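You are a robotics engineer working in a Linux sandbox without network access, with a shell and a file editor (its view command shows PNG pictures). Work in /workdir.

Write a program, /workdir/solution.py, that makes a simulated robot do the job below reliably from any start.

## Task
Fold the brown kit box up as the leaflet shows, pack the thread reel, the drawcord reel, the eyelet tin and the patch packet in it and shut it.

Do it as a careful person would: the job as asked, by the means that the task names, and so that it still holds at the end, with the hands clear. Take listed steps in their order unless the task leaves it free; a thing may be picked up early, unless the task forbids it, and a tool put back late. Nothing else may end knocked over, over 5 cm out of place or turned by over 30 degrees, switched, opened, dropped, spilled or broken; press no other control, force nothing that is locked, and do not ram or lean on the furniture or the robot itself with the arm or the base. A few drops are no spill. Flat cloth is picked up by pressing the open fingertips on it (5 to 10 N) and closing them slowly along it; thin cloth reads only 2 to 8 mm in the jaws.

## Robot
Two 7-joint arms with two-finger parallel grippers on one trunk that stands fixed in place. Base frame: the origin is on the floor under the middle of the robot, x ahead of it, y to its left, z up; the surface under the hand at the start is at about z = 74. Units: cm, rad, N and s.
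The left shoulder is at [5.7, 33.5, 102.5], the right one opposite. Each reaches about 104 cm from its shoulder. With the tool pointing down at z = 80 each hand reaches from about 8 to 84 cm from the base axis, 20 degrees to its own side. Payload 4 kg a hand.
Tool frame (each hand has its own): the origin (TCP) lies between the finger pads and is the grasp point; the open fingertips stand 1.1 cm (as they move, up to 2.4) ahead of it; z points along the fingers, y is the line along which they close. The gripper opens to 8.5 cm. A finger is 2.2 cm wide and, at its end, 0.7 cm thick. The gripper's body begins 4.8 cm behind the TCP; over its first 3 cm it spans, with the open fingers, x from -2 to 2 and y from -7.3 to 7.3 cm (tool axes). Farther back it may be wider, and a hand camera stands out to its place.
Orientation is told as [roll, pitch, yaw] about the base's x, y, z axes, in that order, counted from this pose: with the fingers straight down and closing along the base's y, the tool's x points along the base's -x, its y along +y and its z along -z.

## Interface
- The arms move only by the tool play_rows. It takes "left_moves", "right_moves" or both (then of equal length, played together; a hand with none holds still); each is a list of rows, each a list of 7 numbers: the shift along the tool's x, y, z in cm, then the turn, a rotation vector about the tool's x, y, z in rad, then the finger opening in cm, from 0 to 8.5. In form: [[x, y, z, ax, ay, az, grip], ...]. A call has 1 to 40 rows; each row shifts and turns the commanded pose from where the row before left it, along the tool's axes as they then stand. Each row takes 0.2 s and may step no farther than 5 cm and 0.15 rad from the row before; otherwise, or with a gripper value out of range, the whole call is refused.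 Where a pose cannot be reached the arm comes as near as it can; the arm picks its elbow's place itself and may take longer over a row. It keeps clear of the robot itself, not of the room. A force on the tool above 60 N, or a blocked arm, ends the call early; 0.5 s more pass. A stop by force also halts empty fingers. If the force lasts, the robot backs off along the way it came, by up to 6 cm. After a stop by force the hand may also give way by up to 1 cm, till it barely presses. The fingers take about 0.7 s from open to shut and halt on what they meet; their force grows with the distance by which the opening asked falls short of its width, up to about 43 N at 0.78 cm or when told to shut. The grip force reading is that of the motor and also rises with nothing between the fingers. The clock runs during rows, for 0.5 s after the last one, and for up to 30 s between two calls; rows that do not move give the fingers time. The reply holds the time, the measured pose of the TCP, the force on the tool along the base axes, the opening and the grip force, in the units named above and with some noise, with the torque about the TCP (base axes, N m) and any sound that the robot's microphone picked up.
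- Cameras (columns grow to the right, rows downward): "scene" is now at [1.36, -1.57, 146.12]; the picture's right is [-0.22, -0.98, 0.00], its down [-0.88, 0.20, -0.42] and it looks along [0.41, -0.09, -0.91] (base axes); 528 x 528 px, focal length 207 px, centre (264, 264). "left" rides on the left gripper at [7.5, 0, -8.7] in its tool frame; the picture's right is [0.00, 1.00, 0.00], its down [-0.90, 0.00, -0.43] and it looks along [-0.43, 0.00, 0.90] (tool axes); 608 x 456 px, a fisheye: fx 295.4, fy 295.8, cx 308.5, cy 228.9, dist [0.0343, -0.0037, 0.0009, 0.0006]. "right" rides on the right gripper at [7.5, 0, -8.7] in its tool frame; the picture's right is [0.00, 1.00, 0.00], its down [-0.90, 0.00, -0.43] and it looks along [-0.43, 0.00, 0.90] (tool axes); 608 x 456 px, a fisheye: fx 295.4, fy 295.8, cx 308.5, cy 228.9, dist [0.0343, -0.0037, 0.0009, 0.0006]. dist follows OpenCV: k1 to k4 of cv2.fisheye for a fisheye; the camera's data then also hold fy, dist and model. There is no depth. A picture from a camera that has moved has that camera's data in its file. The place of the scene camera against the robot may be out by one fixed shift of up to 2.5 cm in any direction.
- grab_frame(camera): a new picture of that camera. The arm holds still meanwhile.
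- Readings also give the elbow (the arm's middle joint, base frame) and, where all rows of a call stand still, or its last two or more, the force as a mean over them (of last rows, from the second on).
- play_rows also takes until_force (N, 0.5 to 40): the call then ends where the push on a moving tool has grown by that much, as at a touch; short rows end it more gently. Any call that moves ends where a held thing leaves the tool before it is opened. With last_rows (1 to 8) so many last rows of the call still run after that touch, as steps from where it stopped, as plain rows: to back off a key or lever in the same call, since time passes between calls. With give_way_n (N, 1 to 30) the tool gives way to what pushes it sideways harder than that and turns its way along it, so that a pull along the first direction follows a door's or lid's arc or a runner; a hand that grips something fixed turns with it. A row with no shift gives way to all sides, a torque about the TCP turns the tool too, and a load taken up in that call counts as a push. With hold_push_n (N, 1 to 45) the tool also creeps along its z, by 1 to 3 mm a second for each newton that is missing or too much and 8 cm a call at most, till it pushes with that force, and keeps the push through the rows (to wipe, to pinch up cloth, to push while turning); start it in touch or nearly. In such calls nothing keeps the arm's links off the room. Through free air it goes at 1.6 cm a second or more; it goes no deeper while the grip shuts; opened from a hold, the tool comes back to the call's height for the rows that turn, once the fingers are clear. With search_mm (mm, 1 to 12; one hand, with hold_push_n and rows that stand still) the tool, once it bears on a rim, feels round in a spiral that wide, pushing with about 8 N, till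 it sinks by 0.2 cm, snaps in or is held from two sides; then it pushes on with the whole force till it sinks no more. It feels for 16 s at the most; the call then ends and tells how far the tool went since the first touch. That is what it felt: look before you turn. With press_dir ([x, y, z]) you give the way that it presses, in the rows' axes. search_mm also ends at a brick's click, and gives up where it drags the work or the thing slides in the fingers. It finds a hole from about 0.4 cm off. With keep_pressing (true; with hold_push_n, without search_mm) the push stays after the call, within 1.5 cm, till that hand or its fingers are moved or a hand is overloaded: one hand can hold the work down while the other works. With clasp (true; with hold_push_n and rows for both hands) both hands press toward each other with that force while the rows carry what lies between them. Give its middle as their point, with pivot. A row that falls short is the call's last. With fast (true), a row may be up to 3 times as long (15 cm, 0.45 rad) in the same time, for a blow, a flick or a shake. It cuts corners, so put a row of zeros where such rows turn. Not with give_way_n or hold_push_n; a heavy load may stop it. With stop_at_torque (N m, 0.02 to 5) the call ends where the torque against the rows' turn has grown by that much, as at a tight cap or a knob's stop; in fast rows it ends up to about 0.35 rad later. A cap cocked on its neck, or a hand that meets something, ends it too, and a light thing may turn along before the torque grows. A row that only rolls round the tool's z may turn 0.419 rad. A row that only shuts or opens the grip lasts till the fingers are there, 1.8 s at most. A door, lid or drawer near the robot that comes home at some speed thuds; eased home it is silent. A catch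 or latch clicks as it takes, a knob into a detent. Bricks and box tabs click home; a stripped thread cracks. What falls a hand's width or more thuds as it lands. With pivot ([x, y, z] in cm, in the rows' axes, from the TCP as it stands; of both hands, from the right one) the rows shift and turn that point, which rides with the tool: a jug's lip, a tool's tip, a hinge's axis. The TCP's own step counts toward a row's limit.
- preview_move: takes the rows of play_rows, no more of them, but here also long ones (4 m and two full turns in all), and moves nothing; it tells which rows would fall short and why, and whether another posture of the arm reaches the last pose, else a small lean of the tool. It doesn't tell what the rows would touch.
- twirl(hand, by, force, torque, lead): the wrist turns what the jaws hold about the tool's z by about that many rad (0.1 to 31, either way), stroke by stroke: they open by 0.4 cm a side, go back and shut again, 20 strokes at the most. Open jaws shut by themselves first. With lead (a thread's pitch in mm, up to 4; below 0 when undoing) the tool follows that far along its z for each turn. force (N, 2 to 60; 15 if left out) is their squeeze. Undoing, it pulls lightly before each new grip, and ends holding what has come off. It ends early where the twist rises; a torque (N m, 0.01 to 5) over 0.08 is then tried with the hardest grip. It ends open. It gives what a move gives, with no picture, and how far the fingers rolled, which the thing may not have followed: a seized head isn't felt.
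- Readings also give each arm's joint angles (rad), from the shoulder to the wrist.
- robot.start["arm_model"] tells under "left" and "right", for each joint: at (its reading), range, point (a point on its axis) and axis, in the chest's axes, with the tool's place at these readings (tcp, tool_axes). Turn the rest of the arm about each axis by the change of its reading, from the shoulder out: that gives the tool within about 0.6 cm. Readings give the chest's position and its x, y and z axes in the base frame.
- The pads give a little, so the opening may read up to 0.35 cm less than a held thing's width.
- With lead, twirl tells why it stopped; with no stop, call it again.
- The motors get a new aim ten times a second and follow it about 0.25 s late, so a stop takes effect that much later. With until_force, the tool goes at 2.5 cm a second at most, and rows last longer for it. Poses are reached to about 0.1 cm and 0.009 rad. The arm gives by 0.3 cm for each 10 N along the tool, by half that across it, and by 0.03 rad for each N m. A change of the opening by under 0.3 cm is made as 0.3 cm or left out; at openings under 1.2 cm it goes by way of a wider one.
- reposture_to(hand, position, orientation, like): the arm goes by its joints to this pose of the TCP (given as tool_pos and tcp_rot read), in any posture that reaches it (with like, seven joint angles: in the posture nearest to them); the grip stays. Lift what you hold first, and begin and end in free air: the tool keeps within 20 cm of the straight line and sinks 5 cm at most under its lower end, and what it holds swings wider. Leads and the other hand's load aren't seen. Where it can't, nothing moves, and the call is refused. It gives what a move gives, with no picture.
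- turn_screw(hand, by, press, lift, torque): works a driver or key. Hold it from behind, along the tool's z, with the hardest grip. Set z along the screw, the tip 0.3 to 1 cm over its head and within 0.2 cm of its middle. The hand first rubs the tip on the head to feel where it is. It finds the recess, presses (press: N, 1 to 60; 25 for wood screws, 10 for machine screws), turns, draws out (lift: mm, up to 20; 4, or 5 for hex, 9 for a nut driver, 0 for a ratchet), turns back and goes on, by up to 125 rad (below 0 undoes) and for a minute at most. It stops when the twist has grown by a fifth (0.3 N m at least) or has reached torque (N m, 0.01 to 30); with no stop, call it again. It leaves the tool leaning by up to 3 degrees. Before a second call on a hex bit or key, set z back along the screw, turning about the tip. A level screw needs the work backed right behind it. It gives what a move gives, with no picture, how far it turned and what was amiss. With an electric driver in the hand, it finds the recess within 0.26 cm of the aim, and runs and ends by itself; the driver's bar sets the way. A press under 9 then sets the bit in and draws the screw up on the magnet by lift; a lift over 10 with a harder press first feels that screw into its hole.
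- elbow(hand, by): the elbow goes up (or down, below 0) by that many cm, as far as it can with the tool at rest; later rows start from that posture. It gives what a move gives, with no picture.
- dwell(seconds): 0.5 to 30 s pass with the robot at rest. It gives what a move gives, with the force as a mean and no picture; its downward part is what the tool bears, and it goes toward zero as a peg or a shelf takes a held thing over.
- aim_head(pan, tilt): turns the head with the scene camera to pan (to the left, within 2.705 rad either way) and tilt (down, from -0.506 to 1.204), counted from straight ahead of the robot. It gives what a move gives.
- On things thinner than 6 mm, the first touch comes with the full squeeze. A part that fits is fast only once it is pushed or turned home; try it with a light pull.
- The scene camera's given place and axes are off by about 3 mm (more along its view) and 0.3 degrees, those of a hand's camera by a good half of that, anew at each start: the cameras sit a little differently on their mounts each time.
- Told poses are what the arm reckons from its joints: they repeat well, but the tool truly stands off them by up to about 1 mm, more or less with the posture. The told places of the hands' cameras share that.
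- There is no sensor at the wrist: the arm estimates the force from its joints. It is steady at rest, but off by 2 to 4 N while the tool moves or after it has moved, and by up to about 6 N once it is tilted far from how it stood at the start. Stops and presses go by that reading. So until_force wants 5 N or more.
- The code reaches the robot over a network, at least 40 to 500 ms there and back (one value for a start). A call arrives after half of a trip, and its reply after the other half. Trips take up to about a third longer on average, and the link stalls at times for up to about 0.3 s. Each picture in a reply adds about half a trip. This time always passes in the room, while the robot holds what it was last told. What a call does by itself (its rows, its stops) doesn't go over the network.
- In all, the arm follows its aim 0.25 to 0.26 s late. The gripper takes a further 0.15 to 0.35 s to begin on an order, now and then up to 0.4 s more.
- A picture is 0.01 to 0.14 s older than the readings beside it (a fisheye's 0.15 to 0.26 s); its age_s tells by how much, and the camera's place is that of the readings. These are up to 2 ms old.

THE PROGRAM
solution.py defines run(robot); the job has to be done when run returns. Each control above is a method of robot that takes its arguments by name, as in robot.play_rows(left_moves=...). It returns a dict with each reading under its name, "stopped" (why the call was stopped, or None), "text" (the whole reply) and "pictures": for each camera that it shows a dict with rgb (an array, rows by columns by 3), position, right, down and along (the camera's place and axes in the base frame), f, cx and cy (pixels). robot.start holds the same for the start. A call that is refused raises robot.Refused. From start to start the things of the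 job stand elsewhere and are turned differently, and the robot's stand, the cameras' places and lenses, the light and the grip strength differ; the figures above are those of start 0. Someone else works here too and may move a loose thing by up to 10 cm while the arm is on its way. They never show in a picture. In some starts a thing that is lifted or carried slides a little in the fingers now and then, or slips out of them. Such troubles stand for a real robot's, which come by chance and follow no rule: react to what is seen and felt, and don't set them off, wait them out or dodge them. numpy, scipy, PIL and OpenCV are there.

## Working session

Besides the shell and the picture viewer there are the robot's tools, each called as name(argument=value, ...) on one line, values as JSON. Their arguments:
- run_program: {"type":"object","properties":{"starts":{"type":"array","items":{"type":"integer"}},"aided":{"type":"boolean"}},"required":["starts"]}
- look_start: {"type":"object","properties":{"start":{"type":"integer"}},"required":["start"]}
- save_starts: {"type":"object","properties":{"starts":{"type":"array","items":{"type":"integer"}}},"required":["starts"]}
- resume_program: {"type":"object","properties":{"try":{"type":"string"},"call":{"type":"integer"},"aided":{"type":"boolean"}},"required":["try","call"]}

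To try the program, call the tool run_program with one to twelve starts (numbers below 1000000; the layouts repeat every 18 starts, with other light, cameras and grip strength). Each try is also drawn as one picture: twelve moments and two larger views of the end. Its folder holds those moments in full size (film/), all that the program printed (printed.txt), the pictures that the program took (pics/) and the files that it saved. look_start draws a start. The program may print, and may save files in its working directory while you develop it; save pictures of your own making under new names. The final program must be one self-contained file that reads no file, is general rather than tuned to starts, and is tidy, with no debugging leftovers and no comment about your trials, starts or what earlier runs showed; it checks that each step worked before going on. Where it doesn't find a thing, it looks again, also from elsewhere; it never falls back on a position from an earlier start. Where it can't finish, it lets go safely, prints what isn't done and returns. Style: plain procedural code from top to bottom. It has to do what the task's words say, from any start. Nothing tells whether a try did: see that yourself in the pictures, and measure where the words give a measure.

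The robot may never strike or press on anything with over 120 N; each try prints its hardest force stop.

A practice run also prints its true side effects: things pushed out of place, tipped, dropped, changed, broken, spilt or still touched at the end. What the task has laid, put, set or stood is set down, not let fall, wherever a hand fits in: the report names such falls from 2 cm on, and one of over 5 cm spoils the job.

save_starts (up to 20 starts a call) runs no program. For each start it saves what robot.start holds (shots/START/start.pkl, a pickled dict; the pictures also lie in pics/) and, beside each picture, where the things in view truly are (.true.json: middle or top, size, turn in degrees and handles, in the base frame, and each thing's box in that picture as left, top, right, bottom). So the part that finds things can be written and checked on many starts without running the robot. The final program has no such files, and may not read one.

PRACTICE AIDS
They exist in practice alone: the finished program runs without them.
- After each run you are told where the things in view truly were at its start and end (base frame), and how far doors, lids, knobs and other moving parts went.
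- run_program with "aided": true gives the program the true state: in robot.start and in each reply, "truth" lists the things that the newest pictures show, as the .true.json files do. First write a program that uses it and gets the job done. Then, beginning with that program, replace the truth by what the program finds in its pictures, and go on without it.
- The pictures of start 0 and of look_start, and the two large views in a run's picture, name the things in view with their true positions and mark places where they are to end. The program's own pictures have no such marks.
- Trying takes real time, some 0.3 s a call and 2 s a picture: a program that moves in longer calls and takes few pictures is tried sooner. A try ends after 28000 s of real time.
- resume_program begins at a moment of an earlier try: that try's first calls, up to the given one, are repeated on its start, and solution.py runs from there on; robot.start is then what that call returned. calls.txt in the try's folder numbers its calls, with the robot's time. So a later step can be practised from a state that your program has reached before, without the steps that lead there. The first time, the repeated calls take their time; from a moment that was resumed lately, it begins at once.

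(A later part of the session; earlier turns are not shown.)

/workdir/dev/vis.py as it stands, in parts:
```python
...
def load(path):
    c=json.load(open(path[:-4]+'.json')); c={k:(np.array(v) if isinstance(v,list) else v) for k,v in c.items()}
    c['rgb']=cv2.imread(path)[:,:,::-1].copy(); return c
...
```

```bash
cd /workdir && cat src/b_arm.py src/c_move.py
```

```text
# ---------------------------------------------------------------------------- model of the arms

def other(hand):
    return HANDS[hand == "left"]


def joints(hand):
    return np.array(world["now"][hand + "_joint angles"], float)


def forward(hand, q):
    """For each row of joint angles: the joints' points and axes, the TCP and the tool axes."""
    model = world["arms"][hand]
    axes, shift = np.tile(world["chest axes"], (len(q), 1, 1)), np.tile(world["chest"], (len(q), 1))
    points, directions = [], []
    for j in range(7):
        point = axes @ model["point"][j] + shift
        direction = axes @ unit(model["axis"][j])
        step = Rotation.from_rotvec(direction * (q[:, j:j + 1] - model["at"][j])).as_matrix()
        axes, shift = step @ axes, np.einsum("nij,nj->ni", step, shift - point) + point
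        points.append(point)
        directions.append(direction)
    tool_axes = axes @ np.array(model["tool_axes"]).T
    return np.stack(points, 1), np.stack(directions, 1), axes @ model["tcp"] + shift, tool_axes


def inverse(hand, tcp, axes, swing, q=None):
    """Joint angles for each pose, with the elbow up and swung sideways by `swing` cm.
    Also tells by how much each pose is missed."""
    shoulder = forward(hand, joints(hand)[None])[0][0, 1]
    reach = tcp - 31.0 * axes[:, :, 2] - shoulder
    sideways = unit(np.cross(UP, reach))
    if q is None:
        q = np.tile([0.0, 0.4, 0.0, 1.6, 0.0, 1.1, 0.0], (len(tcp), 1))
        for j, now, wanted in ((0, lambda f: f[0][:, 5] - shoulder, reach), (6, lambda f: f[3][:, :, 0], axes[:, :, 0])):
            found = forward(hand, q)
            axis, start = found[1][:, j], now(found)
            start = start - axis * (start * axis).sum(1, keepdims=True)
            q[:, j] += np.arctan2((np.cross(start, wanted) * axis).sum(1), (start * wanted).sum(1))
    for _ in range(25):
        points, directions, got, got_axes = forward(hand, q)
        error = np.hstack([tcp - got, 25 * Rotation.from_matrix(axes @ got_axes.transpose(0, 2, 1)).as_rotvec(),
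                           0.3 * (swing - ((points[:, 3] - shoulder) * sideways).sum(1))[:, None]])
        if np.abs(error).max() < 0.02:
            break
        elbow = (np.cross(directions, points[:, 3:4] - points) * sideways[:, None]).sum(2) * (np.arange(7) < 3)
        slope = np.concatenate([np.cross(directions, got[:, None] - points), 25 * directions, 0.3 * elbow[..., None]], 2)
        step = np.linalg.solve(slope @ slope.transpose(0, 2, 1) + 2.0 * np.eye(7), slope @ error[..., None])[..., 0]
        q = q + step * np.minimum(1, 0.4 / (np.abs(step).max(1, keepdims=True) + 1e-9))
    return q, np.linalg.norm(error[:, :6], axis=1)


def hand_balls(opening):
    """Balls (x, y, z, radius in the tool frame) that cover the gripper and its cameras."""
    half, tip = opening / 2, tip_reach(opening)
    balls = [[0, 0, -7.5, 3.0], [0, 0, -12.5, 4.4], [0, 0, -17.5, 4.4], [-3.8, 0, -10.1, 2.8], [7.9, 0, -9.7, 2.4],
             [5, 0, -11.3, 1.5], [6, 0, -16, 2.7], [6, 3, -16, 2.5], [6, -3, -16, 2.5]]
    for side in (1, -1):
        balls += [[0, side * (half + 0.4), tip - 0.9, 1.2], [0, side * (half + 0.5), tip - 2.7, 1.3],
                  [0, side * (half + 1.6), tip - 5.0, 1.9], [0, side * (3.6 + 0.6 * half), tip - 7.0, 2.0],
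                  [0, side * (5.0 + 0.35 * half), -6.3 - 0.45 * half, 2.0]]
    return np.array(balls, float)


def arm_balls(hand, q, opening):
    """For each row of joint angles, the middles of the balls that cover arm and hand; and their radii."""
    points, _, tcp, axes = forward(hand, q)
    local = hand_balls(opening)
    middles, radii = [tcp[:, None] + local[:, :3] @ axes.transpose(0, 2, 1)], [local[:, 3]]
    for a, b, sizes in ((0, 1, [6.5, 6.5]), (1, 3, [8.5, 7.5, 6.5, 6.5, 6.5, 7.5, 8.5]),
                        (3, 5, [8.5, 7.0, 6.0, 6.0, 6.5, 7.5]), (5, 6, [7.5, 6.0, 5.0])):
        share = np.linspace(0, 1 if b < 6 else 0.6, len(sizes))[None, :, None]
        middles.append(points[:, a:a + 1] * (1 - share) + points[:, b:b + 1] * share)
        radii.append(sizes)
    return np.concatenate(middles, 1), np.concatenate(radii)


def room_gap(middles, radii):
    """The least gap between the balls and the leaflet, the robot's mast or the things on the table."""
    gaps = [np.hypot(middles[..., 0] + 3, middles[..., 1]) - 9.0 - radii]
    if "leaflet" in world:
        foot, axes, size = world["leaflet"]
        local = (middles - foot) @ axes
        gaps.append(np.linalg.norm(local - np.clip(local, size[0], size[1]), axis=-1) - radii)
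    for place in world.get("standing", []):
        gaps.append(np.linalg.norm(middles - place, axis=-1) - 2.0 - radii)
    return np.min(gaps, axis=(0, -1))


def postures(hand, options):
    """Work out each option, a list of poses, with several swings of the elbow. Gives, for each such
    way, the option's number, the joint angles at its first pose, the balls that it sweeps with their
    radii, and its margin in cm to the ends of the joints and to the room."""
    swings = np.array([0.0, 12.0, -12.0])
    index, swing = np.repeat(np.arange(len(options)), len(swings)), np.tile(swings, len(options))
    limits = np.array(world["arms"][hand]["range"])
    limits[3, 0] = 0.45
    q, first, margin, swept, sizes = None, None, np.full(len(index), 9.0), [], []
    for k in range(len(options[0])):
        tcp, axes = (np.array([options[i][k][part] for i in index]) for part in (0, 1))
        q, missed = inverse(hand, tcp, axes, swing, q)
        if first is None:
            first = q = (q + np.pi) % (2 * np.pi) - np.pi
        middles, radii = arm_balls(hand, q, options[0][k][2])
        to_limit = 15 * np.minimum(q - limits[:, 0], limits[:, 1] - q).min(1)
        margin = np.min([margin, to_limit, room_gap(middles, radii), np.where(missed > 0.3, -missed, 9.0)], axis=0)
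        swept.append(middles)
        sizes.append(radii)
    return index, first, np.concatenate(swept, 1), np.concatenate(sizes), margin - 0.02 * np.abs(swing)


def ball_gap(middles, radii, other_middles, other_radii):
    """The least gap between each set of balls and one other set."""
    squares = (middles ** 2).sum(-1)[..., None] + (other_middles ** 2).sum(-1) - 2 * middles @ other_middles.T
    return (np.sqrt(np.maximum(squares, 0)) - radii[:, None] - other_radii).min((-1, -2))


def best_way(hand, options, enough=3.0):
    """The option with the most room beside the other arm as it stands; among those with enough
    room the earliest. Gives its number, its first joint angles and its margin."""
    index, q, middles, radii, margin = postures(hand, options)
    beside, sizes = arm_balls(other(hand), joints(other(hand))[None], world["aim"][other(hand)][2])
    margin = np.minimum(margin, ball_gap(middles, radii, beside[0], sizes))
    best = np.argmax(np.minimum(margin, enough) + 0.01 * margin - 0.3 * index / len(options))
    return index[best], q[best], margin[best]


def best_pair(hand, options, other_options, enough=3.0):
    """Like best_way, for the options of one hand together with those of the other."""
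    ways = postures(hand, options), postures(other(hand), other_options)
    merit = [np.minimum(w[4], enough) - 0.3 * w[0] / (w[0].max() + 1) for w in ways]
    mine, theirs = (np.argsort(-m)[:40] for m in merit)
    best = None
    for j in theirs:
        gap = ball_gap(ways[0][2][mine], ways[0][3], ways[1][2][j], ways[1][3])
        margin = np.minimum(np.minimum(ways[0][4][mine], ways[1][4][j]), gap)
        score = np.minimum(margin, enough) + 0.01 * margin + 0.5 * (merit[0][mine] + merit[1][j])
        i = np.argmax(score)
        if best is None or score[i] > best[0]:
            best = score[i], (ways[0][0][mine[i]], ways[0][1][mine[i]]), (ways[1][0][j], ways[1][1][j]), margin[i]
    return best[1:]


# ---------------------------------------------------------------------------- moving

def call(control, **arguments):
    reply = getattr(world["robot"], control)(**arguments)
    if "left_tool_pos" in reply:
        world["now"] = reply
    return reply


def measured(hand):
    now = world["now"]
    axes = Rotation.from_euler("xyz", now[hand + "_tcp_rot"]).as_matrix() @ TOOL_DOWN
    return np.array(now[hand + "_tool_pos"], float), axes, now[hand + "_opening"]


def aim(hand):
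    return world["aim"][hand]


def aim_where_it_is(hand):
    world["aim"][hand] = measured(hand)[:2] + (aim(hand)[2],)


def force(hand):
    return np.array(world["now"][hand + "_force"], float)


def fingertips(hand):
    """The middle of the fingertips, in the box frame."""
    tcp, axes, opening = measured(hand)
    return to_box(tcp + axes[:, 2] * tip_reach(opening))


def move(hand, *poses, step=3.0, rest=0, **options):
    """Go through the poses in straight lines, then stand still for `rest` rows.
    True if a touch that was asked for ended the move."""
    rows, passed = [], []
    tcp, axes, _ = aim(hand)
    for goal, goal_axes, opening in poses:
        spin = Rotation.from_matrix(axes.T @ goal_axes).as_rotvec()
        count = int(np.ceil(max(np.linalg.norm(goal - tcp) / step, np.linalg.norm(spin) / 0.12, 1e-3)))
        stride = (goal - tcp) / count
        for _ in range(count):
            rows.append([float(v) for v in (*(axes.T @ stride), *(spin / count), opening)])
            tcp, axes = tcp + stride, axes @ Rotation.from_rotvec(spin / count).as_matrix()
            passed.append((tcp, axes, opening))
    rows += [[0.0] * 6 + rows[-1][6:]] * rest
    passed += passed[-1:] * rest
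    for first in range(0, len(rows), 40):
        reply = call("play_rows", **{hand + "_moves": rows[first:first + 40]}, **options)
        world["aim"][hand] = passed[:first + 40][-1]
        if reply["stopped"] or "hold_push_n" in options or "out of reach" in reply["text"]:
            aim_where_it_is(hand)
        if reply["stopped"] and "as much as was asked" in reply["stopped"]:
            return True
        if reply["stopped"]:
            raise Failed(f"the {hand} hand was stopped: {reply['stopped']}")
        if "out of reach" in reply["text"]:
            raise Failed(f"the {hand} hand could not reach its place")
    return False


def set_opening(hand, opening):
    if abs(aim(hand)[2] - opening) > 0.01:
        move(hand, shifted(aim(hand), 0, opening), rest=2)


def rise(hand, height):
    """Go straight up until the fingertips are this high over the table, as far as the arm reaches."""
    missing = height - fingertips(hand)[2]
    if missing > 0.5:
        move(hand, shifted(aim(hand), UP * missing), step=4.0)
        aim_where_it_is(hand)


def sweep_gap(hand, start, end, opening):
    """The least gap to the table's things, the room and the other arm while the joints go from start to end."""
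    q = start + np.linspace(0, 1, 14)[:, None] * (end - start)
    middles, radii = arm_balls(hand, q, opening)
    beside, sizes = arm_balls(other(hand), joints(other(hand))[None], aim(other(hand))[2])
    gaps = np.minimum(room_gap(middles, radii), ball_gap(middles, radii, beside[0], sizes))
    gaps = np.minimum(gaps, (middles[..., 2] - radii).min(1) - world["table"] - 5.5)
    if "lid" in world:
        gaps = np.minimum(gaps, ball_gap(middles, radii, world["lid"], np.full(len(world["lid"]), 1.5)))
    return gaps.min() - min(0.0, gaps[0] - 1.5, gaps[-1] - 1.5)


def home_pose(hand):
    side = 1 if hand == "left" else -1
    return np.array([42.0, 40.0 * side, world["table"] + 34.0]), attitude(0.0), 0.0


def travel(hand, pose, q):
    """Go through free air to a pose, in the posture q, by a detour if the direct way is too tight."""
    opening = min(aim(hand)[2], pose[2])
    set_opening(hand, opening)
    start, ways = joints(hand), [[]]
    if sweep_gap(hand, start, q, opening) < 1.4:
        here = measured(hand)
        for via in (shifted(here, 12 * UP), shifted(pose, 12 * UP), shifted(here, 24 * UP), shifted(pose, 24 * UP), home_pose(hand)):
            found, missed = inverse(hand, via[0][None], via[1][None], np.zeros(1))
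            found = (found[0] + np.pi) % (2 * np.pi) - np.pi
            if missed[0] < 0.3 and (np.abs(found) < np.abs(world["arms"][hand]["range"]).max(1) - 0.05).all():
                ways.append([(via, found)])
        ways += [a + b for a in ways[1:] for b in ways[1:] if a is not b]

    def merit(way):
        stops = [start] + [stop[1] for stop in way] + [q]
        return min(1.4, *(sweep_gap(hand, a, b, opening) for a, b in zip(stops, stops[1:]))) - 0.1 * len(way)

    for via, like in max(ways, key=merit) + [(pose, q)]:
        reply = call("reposture_to", hand=hand, position=via[0].tolist(), like=like.tolist(),
                     orientation=Rotation.from_matrix(via[1] @ TOOL_DOWN).as_euler("xyz").tolist())
        world["aim"][hand] = (via[0], via[1], opening)
        if reply["stopped"]:
            aim_where_it_is(hand)
            raise Failed(f"the {hand} arm was stopped: {reply['stopped']}")
    set_opening(hand, pose[2])


def park(hand):
    """Take the hand up and out to its own side."""
    rise(hand, 12.0)
    pose = home_pose(hand)
    if np.linalg.norm(measured(hand)[0] - pose[0]) > 3:
        travel(hand, pose, best_way(hand, [[pose]])[1])


def press_down(hand, newtons, brace=(0, 0, 0)):
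    """Press down, a little slanted toward `brace` (box frame), and keep the push on until this hand is moved."""
    direction = unit(0.18 * box_axes() @ brace - UP) @ aim(hand)[1]
    move(hand, aim(hand), rest=6, hold_push_n=newtons, keep_pressing=True, press_dir=direction.tolist())
```

```bash
cd /workdir && cat src/f_fold.py dev/hooks.py dev/exp.py dev/build.sh dev/last.sh dev/offline.py
```

```text
# ---------------------------------------------------------------------------- folding the tray

def outward(hand):
    """The sign of Y on this hand's side of the box."""
    return 1 if hand == "left" else -1


def holding_options(hand, x, y):
    """Ways to set the shut fingers on the box's floor at (x, y), leaning toward the hand's own side."""
    leans = [(0, 25), (0, 35), (20, 25), (-20, 25), (20, 35), (-20, 35), (0, 45), (-20, 45), (20, 45)]
    all_axes = [attitude(side, lean_x, lean_y * outward(hand)) for lean_x, lean_y in leans for side in (0, 90, 180, 270)]
    return [[tip_pose([x, y, z], axes) for z in (12.0, 1.2)] for axes in all_axes]


def take_places(hand, options, x, y, newtons=20, brace=(0, 0, 0)):
    """The other hand holds the box's floor down at (x, y), and this one goes to the first pose of
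    the option that has the most room beside it. Gives that option's number."""
    holder, holds = other(hand), holding_options(other(hand), x, y)
    (number, q), (hold, hold_q), margin = best_pair(hand, options, holds)
    if margin < 0:
        raise Failed("there is no room for both hands at the box")
    for each in HANDS:
        rise(each, 12.0)
    if sweep_gap(holder, hold_q, hold_q, 0.0) < 1.4 or sweep_gap(holder, joints(holder), hold_q, 0.0) < 1.4 or \
            ball_gap(*arm_balls(holder, hold_q[None], 0.0), *[a.squeeze() for a in arm_balls(hand, joints(hand)[None], aim(hand)[2])]) < 3:
        park(hand)
    travel(holder, holds[hold][0], hold_q)
    move(holder, holds[hold][1])
    press_down(holder, newtons, brace)
    travel(hand, options[number][0], q)
    return number


def scoop(hand, at, length, direction):
    """Lift a flat flap by its edge: the fingertips, on the table, press against the edge and go up
    along its arc. `at(out, z)` is the pose with their leading edge that far outside the crease and
    that high. The push is still felt at the top only if the flap has come along."""
    for squeeze in (1.3, 1.6, 1.9, 1.9):
        move(hand, at(length + 0.7, 3.0))
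        aim_where_it_is(hand)
        move(hand, at(length + 0.7, 0.6))
        move(hand, at(length + 0.7, -0.3), step=0.2, until_force=5)
        floor = aim(hand)[0][2] - at(0, 0)[0][2] - 0.08
        move(hand, at(length + 0.7, floor), at(length - squeeze, floor), step=0.5, rest=2)
        arc = [at((length - squeeze) * cos(a), (length - squeeze / 2) * sin(a) + floor + 0.2 * min(1, a / 8)) for a in range(4, 53, 4)]
        for k in range(0,len(arc),3): move(hand, *arc[k:k+3],rest=2)
        held_back = (measured(hand)[0] - aim(hand)[0]) @ box_axes() @ direction
        move(hand, at(length + 1.2, length * sin(52)), step=1.5)
        print('held',held_back)
        if held_back > 0.3:
            return
    raise Failed("a flap could not be lifted by its edge")


def fold_side(sign, overbend=116.0):
    """Raise a side wall with the side of the fingers, and bend it past upright."""
    hand = "left" if sign < 0 else "right"
    choices = [(attitude(side, 0, lean * outward(hand)), y * outward(hand)) for lean in LEANS for y in (1, 3) for side in (0, 180)]

    def place(out, z, axes, y):
        return tip_pose([sign * (7.65 + out + 1.1), y, z + 0.47 * abs(axes[2, 1])], axes)

    options = [[place(6, 12, *c), place(6, 0, *c), place(2, 4.5, *c), place(-2.5, 3.4, *c)] for c in choices]
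    choice = choices[take_places(hand, options, -sign * 3.5, 0.0, 40, (sign, 0, 0))]

    def at(out, z):
        return place(out, z, *choice)

    scoop(hand, at, 5.1, (sign, 0, 0))
    move(hand, at(5.8, 0.4), at(4.5, 0.4), at(3.2, 1.8), at(1.6, 3.0), at(0.15, 3.5), step=0.7, rest=3)
    move(hand, at(3.5 / np.tan(np.radians(overbend)) + 0.15, 3.5), step=0.5, rest=5)
    move(hand, at(2.0, 3.5), step=1.0)


# ======== dev hooks
import json, time, traceback
np.set_printoptions(precision=2, suppress=True, linewidth=200)
DEV = {'T': {}, 'n': 0, 'fresh': set(), 'quiet': False}
SH={'right side':'Rs','left side':'Ls','right front ear':'Rfe','left front ear':'Lfe','right back ear':'Rbe','left back ear':'Lbe','front wall':'FW','wall top':'WT','inner wall':'IW','back wall':'BW','lid':'Lid','right lid wing':'Rw','left lid wing':'Lw','lid flap':'Fl'}
def dev_take(r):
    if 'truth' in r:
        DEV['fresh']=set()
        for t in r['truth']: DEV['T'][t['name']]=t; DEV['fresh'].add(t['name'])
def dev_state(full=False):
    s=''; last=DEV.setdefault('ang',{})
    for n,k in SH.items():
        t=DEV['T'].get('brown kit box '+n)
        if t and (full or abs(t['now']-last.get(k,0))>0.7) and 'brown kit box '+n in DEV['fresh']: s+=f" {k}={t['now']:.0f}"; last[k]=t['now']
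    b=DEV['T'].get('brown kit box')
    if b:
        v=np.array([*b['centre'],b['yaw']%360-180,b.get('tilt',0)])
        if full or np.abs(v-DEV.get('bv',0)).max()>0.11: s+=f" box={v}"; DEV['bv']=v
    return s
_call=call
def call(control, **a):
    t0=time.time()
    try: r=_call(control, **a)
    except Exception as e:
        DEV['n']+=1; print('#',DEV['n'],control,'RAISED',str(e)[:300]); raise
    DEV['n']+=1; dev_take(r)
    if DEV['quiet']: return r
    import sys
    f=sys._getframe(1); names=[]
    while f and f.f_code.co_name not in('run','_run'):
        if f.f_code.co_name not in('move','<lambda>'): names.append(f.f_code.co_name+(':%d'%f.f_lineno if len(names)==0 else ''))
        f=f.f_back
    h=a.get('hand') or ('left' if 'left_moves' in a else 'right' if 'right_moves' in a else None)
    s=f"#{DEV['n']} {'<'.join(names[:2])} "
    if h and 'box' in world and 'left_tool_pos' in r:
        s+=f"{h[0]}{np.round(fingertips(h),2)} F{np.round(force(h)@box_axes(),0)} w{r[h+'_opening']:.1f}"
        if control=='reposture_to': s+=f" dq{np.abs(joints(h)-a['like']).max():.2f}"
    else: s+=control
    s+=dev_state()
    if r['stopped']: s+=' touch' if 'as much as was asked' in r['stopped'] else ' STOP '+r['stopped'][:150]
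    for k in r:
        if k in('stopped','text','time','truth','pictures','arm_model') or k.startswith(('chest','head','left_','right_','stop')) or 'allow a turn' in k: continue
        s+=f' [{k}: {r[k]}]'
    print(s)
    return r
def true_box():
    b=DEV['T']['brown kit box']; yaw=b['yaw']%360-180
    P=[(DEV['T']['brown kit box '+n]['pivot'],p) for n,p in (('front wall',(0,8.15)),('back wall',(0,-8.15)),('left side',(7.65,0)),('right side',(-7.65,0))) if 'brown kit box '+n in DEV['fresh']]+[(b['centre'],(0,0))]
    A=np.array([p[0][:2] for p in P]); B=np.array([p[1] for p in P],float)
    ax=[DEV['T']['brown kit box '+n]['axis'] for n in ('front wall',) if 'brown kit box '+n in DEV['fresh']]
    if len(P)>=4:
        a=A-A.mean(0); c=B-B.mean(0); y2=np.degrees(np.arctan2((c[:,0]*a[:,1]-c[:,1]*a[:,0]).sum(),(a*c).sum())); yaw=0.5*yaw+0.5*y2
    R=turn(UP,yaw)[:2,:2]
    return np.array([*(A-B@R.T).mean(0),yaw])
def dev_init(robot,n0=0):
    s=robot.start; DEV['n']=n0; dev_take(s)
    arms=s.get('arm_model') or ARMS0
    world.update({'robot':robot,'now':s,'arms':arms,'chest':np.array(s.get('chest position',[0,0,102.48])),'chest axes':np.array(s.get('chest axes',np.eye(3))).T,'table':74.0})
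    world['aim']={h:measured(h)[:2]+(float(np.clip(round(s[h+'_opening'],1),0,8.5)),) for h in HANDS}
    if 'brown kit box' in DEV['T']: world['box']=true_box()
def true_leaflet(c,yaw):
    ax=turn(UP,yaw+90)@np.stack([[0,1,0],[sin(30),0,cos(30)],[cos(30),0,-sin(30)]],1)
    world['leaflet']=(np.array([c[0],c[1],74.])+turn(UP,yaw+90)@[-9.65,0,0],ax,np.array([[-21,0,0],[21,30.5,1.]]))
def snap(cam): return call('grab_frame',camera=cam)['pictures'][cam]
ARMS0={'left': {'at': [-0.04224, 0.55816, -0.63827, 1.43833, 0.33859, 1.25559, 2.51345], 'range': [[-3.05433, 3.05433], [-2.19911, 2.19911], [-3.05433, 3.05433], [0.03491, 2.53073], [-3.05433, 3.05433], [-2.04204, 2.04204], [-3.05433, 3.05433]], 'point': [[6.0, 33.0, -12.84], [5.98, 33.54, 0.0], [17.08, 34.65, 17.84], [27.92, 34.59, 35.89], [43.66, 22.42, 29.64], [51.8, 16.49, 26.36], [51.79, 16.48, 9.61]], 'axis': [[0.0, 0.0, -1.0], [-0.0423, 0.9991, 0.0], [0.5292, 0.0224, 0.8482], [0.4709, 0.8238, -0.3156], [0.7695, -0.5585, -0.3097], [0.5875, 0.8093, 0.0002], [0.0004, -0.0001, -1.0]], 'slides': [False, False, False, False, False, False, False], 'tcp': [51.8, 16.48, -4.59], 'tool_axes': [[-1.0, -0.0003, -0.0004], [-0.0003, 1.0, -0.0001], [0.0004, -0.0001, -1.0]]}, 'right': {'at': [-0.28152, 0.53739, -0.96237, 1.35263, 0.43546, 1.46957, 2.48727], 'range': [[-3.05433, 3.05433], [-2.19911, 2.19911], [-3.05433, 3.05433], [0.03491, 2.53073], [-3.05433, 3.05433], [-2.04204, 2.04204], [-3.05433, 3.05433]], 'point': [[6.0, -33.0, -12.84], [5.85, -33.52, 0.0], [16.02, -37.12, 18.07], [26.03, -39.64, 36.41], [42.16, -26.54, 34.6], [50.51, -20.11, 33.55], [50.52, -20.08, 16.8]], 'axis': [[0.0, 0.0, 1.0], [0.2778, 0.9606, 0.0], [-0.4917, 0.1422, -0.8591], [-0.5183, 0.7449, 0.42], [-0.7895, -0.6056, 0.0997], [-0.6086, 0.7935, 0.0003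], [-0.0009, -0.0011, 1.0]], 'slides': [False, False, False, False, False, False, False], 'tcp': [50.53, -20.06, 2.6], 'tool_axes': [[-1.0, 0.0001, -0.0009], [0.0001, 1.0, 0.0011], [0.0009, 0.0011, -1.0]]}}
LEANS=(0,10,20,30)
def run(robot):
    global LEANS
    dev_init(robot)
    true_leaflet([77,-20],-98)
    fold_side(-1)
    world['box']=true_box()
    LEANS=(20,)
    fold_side(1,125)
    park('right'); park('left'); snap('scene'); call('dwell',seconds=30); print(dev_state(True))
cd /workdir; cat src/*.py dev/hooks.py ${1:-dev/exp.py} > solution.py; python3 -m py_compile solution.py
d=$(ls -d /workdir/runs/* | sort | tail -1); echo $d; sed -e 's/STOP stopped in row \([0-9]*\) (\([a-z]*\) hand): the force on the tool changed.*/touch/' $d/printed.txt | cut -c1-${1:-330}
import pickle,json,glob,time,sys
for f in sorted(glob.glob('/workdir/src/*.py')): exec(compile(open(f).read(),f,'exec'))
np.set_printoptions(precision=2,suppress=True,linewidth=200)
def load_start(i):
    s=pickle.load(open(f'/workdir/shots/{i}/start.pkl','rb'))
    T={}
    for c in ['scene','left','right']:
        for t in json.load(open(f'/workdir/shots/{i}/pics/000_{c}.true.json'))['things']: T[t['name']]=t
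    world.clear(); world.update({'now':s,'arms':s['arm_model'],'chest':np.array(s['chest position']),'chest axes':np.array(s['chest axes']).T,'table':74.0})
    b=T['brown kit box']; world['box']=np.array([b['centre'][0],b['centre'][1],(b['yaw'])%360-180])
    world['aim']={h:(np.array(s[h+'_tool_pos']),TOOL_DOWN,8.5) for h in HANDS}
    return s,T
```

```bash
cd /workdir && sh dev/last.sh 200; ls start0/pics; ls runs/012_start2; python3 -c "
import json
d=json.load(open('shots/2/pics/000_scene.true.json'))
for t in d['things']: print(t)
"
```

```text
/workdir/runs/012_start2
#1 set_opening:284<travel r[ 6.34  2.33 28.64] F[-0. -0.  0.] w0.0 box=[ 44.1 -22.2  74.1  -2.    0. ]
#2 travel:331<take_places r[ 3.52 -0.   11.99] F[ 1. -0.  1.] w0.0 dq0.03
#3 take_places:381<fold_side r[3.51 0.07 1.15] F[-1.  0.  1.] w0.0
#4 press_down:351<take_places r[3.38 0.02 0.55] F[-3. -4. 42.] w0.0 box=[ 44.1 -22.2  74.1  -1.    0. ]
#5 set_opening:284<travel l[ 6.49 38.86 21.48] F[-0. -2.  2.] w0.0
#6 travel:331<take_places l[-14.84   1.01  11.98] F[ 2. -1.  1.] w0.0 dq0.07
#7 scoop:392<fold_side l[-14.6    1.02   3.08] F[-1. -2.  1.] w0.0
#8 scoop:394<fold_side l[-14.48   0.93   0.54] F[ 1. -2.  2.] w0.0
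#9 scoop:395<fold_side l[-14.55   1.06  -0.04] F[-1. -2.  1.] w0.0 touch
#10 scoop:397<fold_side l[-13.79   0.92  -0.02] F[-17.   1.   7.] w0.0
#11 scoop:399<fold_side l[-13.69   0.93   0.69] F[-12.  -1.   0.] w0.0 Rs=8
#12 scoop:399<fold_side l[-12.19   0.92   1.84] F[-1. -2.  2.] w0.0 Rs=0
#13 scoop:399<fold_side l[-11.84   0.95   2.71] F[-1. -2.  1.] w0.0
#14 scoop:399<fold_side l[-11.3    0.96   3.4 ] F[-0. -2.  1.] w0.0
#15 scoop:399<fold_side l[-11.05   0.98   3.6 ] F[-1. -2.  0.] w0.0
#16 scoop:401<fold_side l[-15.02   0.93   3.98] F[-0. -2.  2.] w0.0
held -0.02508858016568633
#17 scoop:392<fold_side l[-14.56   0.95   2.93] F[ 1. -2.  2.] w0.0
#18 scoop:394<fold_side l[-14.51   0.93   0.69] F[ 1. -4.  2.] w0.0
#19 scoop:395<fold_side l[-14.59   1.03  -0.03] F[ 2. -1.  2.] w0.0 touch
#20 scoop:397<fold_side l[-13.67   0.89  -0.03] F[-17.   3.   8.] w0.0 box=[ 44.3 -22.1  74.1  -1.    0. ]
#21 scoop:399<fold_side l[-13.53   0.9    0.67] F[-16.  -1.  -1.] w0.0 Rs=8
#22 scoop:399<fold_side l[-11.85   0.99   1.77] F[1. 0. 1.] w0.0 Rs=1
#23 scoop:399<fold_side l[-11.53   0.95   2.6 ] F[-1. -3. -0.] w0.0
#24 scoop:399<fold_side l[-11.01   0.95   3.26] F[-0. -1.  0.] w0.0
#25 scoop:399<fold_side l[-10.85   0.99   3.49] F[ 0. -0.  1.] w0.0
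#26 scoop:401<fold_side l[-14.96   0.91   4.01] F[-0. -3.  1.] w0.0
held -0.04999412177696161
#27 scoop:392<fold_side l[-14.54   0.98   2.98] F[-2. -3.  0.] w0.0
#28 scoop:394<fold_side l[-14.51   0.97   0.64] F[-1. -2.  1.] w0.0
#29 scoop:395<fold_side l[-14.51   1.01  -0.04] F[ 1. -1.  4.] w0.0 touch
#30 scoop:397<fold_side l[-13.56   0.87  -0.01] F[-17.   3.   7.] w0.0
#31 scoop:399<fold_side l[-13.43   0.89   0.67] F[-19.  -2.   1.] w0.0 Rs=9
#32 scoop:399<fold_side l[-13.22   0.89   1.51] F[-17.  -1.   1.] w0.0 Rs=18 box=[ 44.5 -22.1  74.1  -1.    0. ]
#33 scoop:399<fold_side l[-12.83   0.9    2.45] F[-16.  -1.   4.] w0.0 Rs=30
#34 scoop:399<fold_side l[-12.08   0.83   3.41] F[-14.   1.   8.] w0.0 Rs=44
#35 scoop:399<fold_side l[-11.73   0.81   3.7 ] F[-13.   2.   7.] w0.0 Rs=50
#36 scoop:401<fold_side l[-15.     0.98   3.99] F[-0. -1.  3.] w0.0 Rs=21
held 0.9595137920268049
#37 fold_side:423 l[-9.19  0.85  3.55] F[-5. -3.  3.] w0.0 Rs=82
#38 fold_side:424 l[-7.55  0.86  3.52] F[-5. -2.  1.] w0.0 Rs=105
#39 fold_side:425 l[-10.77   0.86   3.52] F[-2. -2.  1.] w0.0 Rs=63
#40 rise:291<take_places l[-11.1    1.05  11.99] F[-0. -2. -1.] w0.0 Rs=54
#41 rise:291<take_places r[ 2.77  0.08 10.18] F[ 0. -1. -1.] w0.0
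#42 rise:291<park r[ 2.82  0.04 12.03] F[-0.  0. -1.] w0.0
#43 travel:331<park r[ -2.22 -17.89  31.61] F[ 0.  1. -1.] w0.0 dq0.06
#44 travel:331<take_places l[-3.48 -0.05 11.97] F[-1.  1.  2.] w0.0 dq0.06
#45 take_places:381<fold_side l[-3.55  0.07  1.19] F[-0. -0.  2.] w0.0
#46 press_down:351<take_places l[-3.27 -0.18  0.83] F[-12.  10.  39.] w0.0 box=[ 44.6 -22.4  74.1  -1.    0. ]
#47 travel:331<take_places r[14.69 -3.01 12.23] F[-1. -1.  1.] w0.0 dq0.04
#48 scoop:392<fold_side r[14.48 -2.98  3.19] F[-0.  0.  1.] w0.0
#49 scoop:394<fold_side r[14.54 -3.02  0.86] F[-1. -0.  2.] w0.0
#50 scoop:395<fold_side r[14.58 -2.95  0.09] F[-0.  0.  4.] w0.0
#51 scoop:397<fold_side r[13.79 -3.36  0.26] F[19. -2.  1.] w0.0 Ls=2 box=[ 44.5 -22.6  74.1  -2.    0. ]
#52 scoop:399<fold_side r[13.62 -3.36  1.26] F[17. -2. -1.] w0.0 Ls=13
#53 scoop:399<fold_side r[13.29 -3.42  2.24] F[17. -3.  2.] w0.0 Ls=25
#54 scoop:399<fold_side r[11.9  -3.    2.51] F[-1.  1. -1.] w0.0 Ls=7
#55 scoop:399<fold_side r[11.31 -2.99  3.21] F[ 1.  1. -0.] w0.0
#56 scoop:399<fold_side r[11.14 -3.01  3.47] F[-0. -1. -1.] w0.0
#57 scoop:401<fold_side r[15.11 -3.1   4.13] F[-1.  1.  0.] w0.0
held 0.05221412982080239
#58 scoop:392<fold_side r[14.56 -3.06  3.13] F[ 0. -0.  1.] w0.0
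#59 scoop:394<fold_side r[14.63 -2.95  0.77] F[-1.  1.  1.] w0.0
#60 scoop:395<fold_side r[14.55 -3.    0.09] F[1. 0. 3.] w0.0 touch
#61 scoop:397<fold_side r[13.62 -3.25  0.55] F[22. -1.  3.] w0.0 Ls=12 box=[ 44.5 -22.7  74.1  -3.    0. ]
#62 scoop:399<fold_side r[13.32 -3.29  1.56] F[17. -2.  3.] w0.0 Ls=24
#63 scoop:399<fold_side r[12.85 -3.27  2.4 ] F[14. -1.  4.] w0.0 Ls=35
#64 scoop:399<fold_side r[12.31 -3.25  3.14] F[10. -2.  3.] w0.0 Ls=45
#65 scoop:399<fold_side r[11.48 -3.14  3.64] F[ 6. -2.  3.] w0.0 Ls=57
#66 scoop:399<fold_side r[11.22 -3.13  3.73] F[ 6. -2.  2.] w0.0 Ls=61
#67 scoop:401<fold_side r[15.04 -2.98  4.18] F[-2.  0. -0.] w0.0 Ls=29
held 0.29908766600533226
#68 scoop:392<fold_side r[14.56 -2.92  3.15] F[1. 0. 1.] w0.0
#69 scoop:394<fold_side r[14.55 -2.99  0.77] F[-0. -0.  1.] w0.0
#70 scoop:395<fold_side r[14.53 -3.02  0.1 ] F[-1. -0.  5.] w0.0
#71 scoop:397<fold_side r[12.51 -3.09  0.13] F[8. 1. 5.] w0.0 Ls=43
#72 scoop:399<fold_side r[11.95 -3.06  0.81] F[ 2.  1. -1.] w0.0 Ls=51
#73 scoop:399<fold_side r[11.74 -3.04  1.63] F[ 2. -1. -0.] w0.0 Ls=54
#74 scoop:399<fold_side r[11.39 -3.04  2.41] F[ 3. -1. -1.] w0.0 Ls=59
#75 scoop:399<fold_side r[10.91 -3.02  3.01] F[ 4. -0. -2.] w0.0 Ls=65
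#76 scoop:399<fold_side r[10.81 -2.99  3.17] F[ 3. -1. -2.] w0.0 Ls=67 box=[ 44.5 -22.8  74.1  -2.    0. ]
#77 scoop:401<fold_side r[14.99 -3.04  4.09] F[-1. -1.  0.] w0.0 Ls=35
held 0.08112112391528488
#78 scoop:392<fold_side r[14.56 -3.    3.13] F[-0.  0.  3.] w0.0
#79 scoop:394<fold_side r[14.51 -2.98  0.8 ] F[-1. -1. -0.] w0.0
#80 scoop:395<fold_side r[14.55 -3.01  0.08] F[-1.  1.  3.] w0.0 touch
#81 scoop:397<fold_side r[12.32 -3.03  0.36] F[6. 0. 5.] w0.0 Ls=46
#82 scoop:399<fold_side r[11.93 -2.98  0.98] F[ 1. -1. -2.] w0.0 Ls=52
#83 scoop:399<fold_side r[11.76 -3.01  1.87] F[ 1.  1. -0.] w0.0 Ls=55
#84 scoop:399<fold_side r[11.44 -2.98  2.63] F[ 2. -0. -1.] w0.0 Ls=60
#85 scoop:399<fold_side r[10.95 -2.97  3.23] F[ 2.  1. -2.] w0.0 Ls=66
#86 scoop:399<fold_side r[10.81 -2.98  3.45] F[ 2. -0. -1.] w0.0 Ls=68
#87 scoop:401<fold_side r[15.07 -3.    4.11] F[-2.  1.  1.] w0.0 Ls=36
held 0.09130155275578838
Traceback (most recent call last):
  File "solution.py", line 501, in run
    fold_side(1,125)
    ~~~~~~~~~^^^^^^^
  File "solution.py", line 422, in fold_side
    scoop(hand, at, 5.1, (sign, 0, 0))
    ~~~~~^^^^^^^^^^^^^^^^^^^^^^^^^^^^^
  File "solution.py", line 405, in scoop
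    raise Failed("a flap could not be lifted by its edge")
<run_path>.Failed: a flap could not be lifted by its edge
000_left.json
000_left.png
000_right.json
000_right.png
000_scene.json
000_scene.png
calls.txt
film
film.png
pics
printed.txt
solution.py
{'name': 'brown kit box', 'centre': [44.1, -22.2, 74.1], 'size': [15.3, 16.3, 0.3], 'yaw': 178.0, 'tilt': 0, 'foot_top_z': [74.0, 74.3], 'box': [309, 216, 352, 254]}
{'name': 'thread reel', 'centre': [36.9, 2.9, 75.6], 'size': [3.0, 3.0, 3.2], 'yaw': 80.0, 'tilt': 0, 'foot_top_z': [74.0, 77.2], 'box': [262, 238, 270, 248]}
{'name': 'brown kit box inside', 'top': [44.1, -22.3, 74.3], 'size': [12.6, 12.6], 'yaw': 178.0}
{'name': 'drawcord reel', 'centre': [48.8, 15.1, 75.2], 'size': [4.4, 4.4, 2.4], 'yaw': 59.0, 'tilt': 0, 'foot_top_z': [74.0, 76.4], 'box': [232, 209, 244, 221]}
{'name': 'eyelet tin', 'centre': [37.3, 10.6, 75.0], 'size': [3.9, 3.9, 2.0], 'yaw': -76.0, 'tilt': 0, 'foot_top_z': [74.0, 76.0], 'box': [240, 235, 251, 247]}
{'name': 'patch packet', 'centre': [49.5, 2.9, 75.1], 'size': [3.4, 5.0, 2.2], 'yaw': -96.0, 'tilt': 0, 'foot_top_z': [74.0, 76.2], 'box': [263, 209, 274, 223]}
{'name': 'red long-sleeved top', 'centre': [69.1, 29.3, 76.4], 'corners': [[59.4, 23.4, 74.2], [76.9, 19.4, 74.2], [76.5, 34.0, 74.3], [64.6, 36.2, 75.3]], 'top_z': 82.8, 'own_corners': [[70.4, 38.9, 74.5], [77.9, 20.7, 74.3], [71.6, 25.0, 74.8], [63.6, 28.7, 74.3]], 'lies_open': 0.2, 'neck': [75.7, 31.7, 74.1], 'box': [192, 154, 239, 195]}
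{'name': 'brown kit box left side', 'centre': [54.3, -22.4, 74.1], 'moves': 'turns', 'axis': [-0.03, -1.0, 0.0], 'pivot': [51.8, -22.4, 74.1], 'now': -0.0, 'shut_open': [90.0, 0.0], 'box': [311, 206, 350, 220]}
{'name': 'brown kit box left front ear', 'centre': [54.6, -11.7, 74.1], 'handles': [[53.6, -9.4, 74.1]], 'moves': 'turns', 'axis': [1.0, -0.03, 0.0], 'pivot': [54.6, -14.6, 74.1], 'now': -0.0, 'shut_open': [90.0, 0.0], 'box': [297, 205, 312, 216]}
{'name': 'brown kit box front wall', 'centre': [44.4, -11.4, 74.1], 'moves': 'turns', 'axis': [1.0, -0.03, 0.0], 'pivot': [44.3, -14.0, 74.1], 'now': -0.0, 'shut_open': [90.0, 0.0], 'box': [295, 214, 310, 250]}
{'name': 'brown kit box inner wall', 'centre': [44.6, -5.7, 74.1], 'handles': [[44.6, -4.0, 74.1]], 'moves': 'turns', 'axis': [1.0, -0.03, 0.0], 'pivot': [44.5, -8.2, 74.1], 'now': 0.0, 'shut_open': [90.0, 0.0], 'box': [281, 214, 296, 247]}
{'name': 'brown kit box wall top', 'centre': [44.5, -8.6, 74.1], 'moves': 'turns', 'axis': [1.0, -0.03, 0.0], 'pivot': [44.5, -8.9, 74.1], 'now': -0.0, 'shut_open': [90.0, 0.0], 'box': [294, 215, 298, 247]}
{'name': 'brown kit box left back ear', 'centre': [54.0, -33.1, 74.1], 'handles': [[53.0, -35.3, 74.1]], 'moves': 'turns', 'axis': [-1.0, 0.03, 0.0], 'pivot': [54.2, -30.3, 74.1], 'now': 0.0, 'shut_open': [90.0, 0.0], 'box': [349, 210, 364, 221]}
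{'name': 'brown kit box back wall', 'centre': [43.8, -32.9, 74.1], 'moves': 'turns', 'axis': [-1.0, 0.03, 0.0], 'pivot': [43.9, -30.3, 74.1], 'now': -0.0, 'shut_open': [90.0, 0.0], 'box': [350, 220, 365, 256]}
{'name': 'brown kit box right side', 'centre': [33.9, -21.9, 74.1], 'moves': 'turns', 'axis': [0.03, 1.0, 0.0], 'pivot': [36.5, -22.0, 74.1], 'now': -0.0, 'shut_open': [90.0, 0.0], 'box': [309, 249, 351, 267]}
{'name': 'brown kit box right front ear', 'centre': [34.2, -11.2, 74.1], 'handles': [[34.7, -8.9, 74.1]], 'moves': 'turns', 'axis': [1.0, -0.03, 0.0], 'pivot': [34.1, -14.1, 74.1], 'now': -0.0, 'shut_open': [90.0, 0.0], 'box': [293, 248, 310, 261]}
```

View /workdir/start0/pics/000_scene.png

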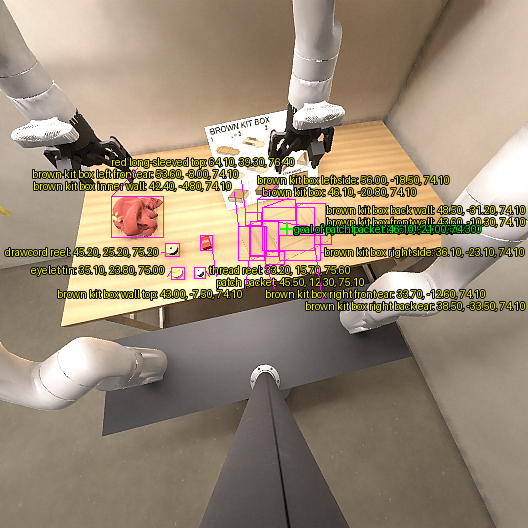

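```bash
cd /workdir && ls runs/*/pics | head -80; cat dev/vis.py
```

```text
runs/002_start6/pics:
000_left.json
000_left.png
000_right.json
000_right.png
000_scene.json
000_scene.png

runs/003_start1/pics:
000_left.json
000_left.png
000_right.json
000_right.png
000_scene.json
000_scene.png
002_right.json
002_right.png
005_right.json
005_right.png
007_right.json
007_right.png
009_right.json
009_right.png
012_right.json
012_right.png
014_right.json
014_right.png
016_right.json
016_right.png
019_right.json
019_right.png
021_right.json
021_right.png
023_right.json
023_right.png

runs/004_start6/pics:
000_left.json
000_left.png
000_right.json
000_right.png
000_scene.json
000_scene.png
077_left.json
077_left.png
081_left.json
081_left.png
085_left.json
085_left.png
088_left.json
088_left.png

runs/005_start6/pics:
000_left.json
000_left.png
000_right.json
000_right.png
000_scene.json
000_scene.png
002_right.json
002_right.png
021_left.json
021_left.png
027_right.json
027_right.png

runs/006_start2/pics:
000_left.json
000_left.png
000_right.json
000_right.png
000_scene.json
000_scene.png
002_right.json
002_right.png
022_left.json
022_left.png
023_right.json
023_right.png

import numpy as np, cv2, json
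def load(path):
    c=json.load(open(path[:-4]+'.json')); c={k:(np.array(v) if isinstance(v,list) else v) for k,v in c.items()}
    c['rgb']=cv2.imread(path)[:,:,::-1].copy(); return c
def project(c,P):
    d=np.asarray(P,float)-c['position']
    x,y,z=d@c['right'],d@c['down'],d@c['along']
    if c.get('model')=='fisheye':
        r=np.hypot(x,y)+1e-9; t=np.arctan2(r,z); k=c['dist']
        td=t*(1+k[0]*t**2+k[1]*t**4+k[2]*t**6+k[3]*t**8)
        return np.stack([c['cx']+c['f']*td*x/r,c['cy']+c['fy']*td*y/r],-1)
    return np.stack([c['cx']+c['f']*x/z,c['cy']+c['f']*y/z],-1)
def rectify(c,o,ex,ey,xs,ys):
    P=o+xs[None,:,None]*ex+ys[:,None,None]*ey
    uv=project(c,P).astype(np.float32)
    return cv2.remap(c['rgb'],uv[...,0],uv[...,1],cv2.INTER_CUBIC)
```

```bash
cd /workdir && python3 -c "
import cv2,glob,numpy as np
fs=sorted(glob.glob('runs/003_start1/pics/0[0-2][0-9]_right.png'))[1:]
ims=[cv2.resize(cv2.imread(f),(456,342)) for f in fs[:9]]
print(fs)
cv2.imwrite('dev/m0.png',np.vstack([np.hstack(ims[i:i+3]) for i in (0,3,6)]))
"
```

```text
['runs/003_start1/pics/002_right.png', 'runs/003_start1/pics/005_right.png', 'runs/003_start1/pics/007_right.png', 'runs/003_start1/pics/009_right.png', 'runs/003_start1/pics/012_right.png', 'runs/003_start1/pics/014_right.png', 'runs/003_start1/pics/016_right.png', 'runs/003_start1/pics/019_right.png', 'runs/003_start1/pics/021_right.png', 'runs/003_start1/pics/023_right.png']
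```

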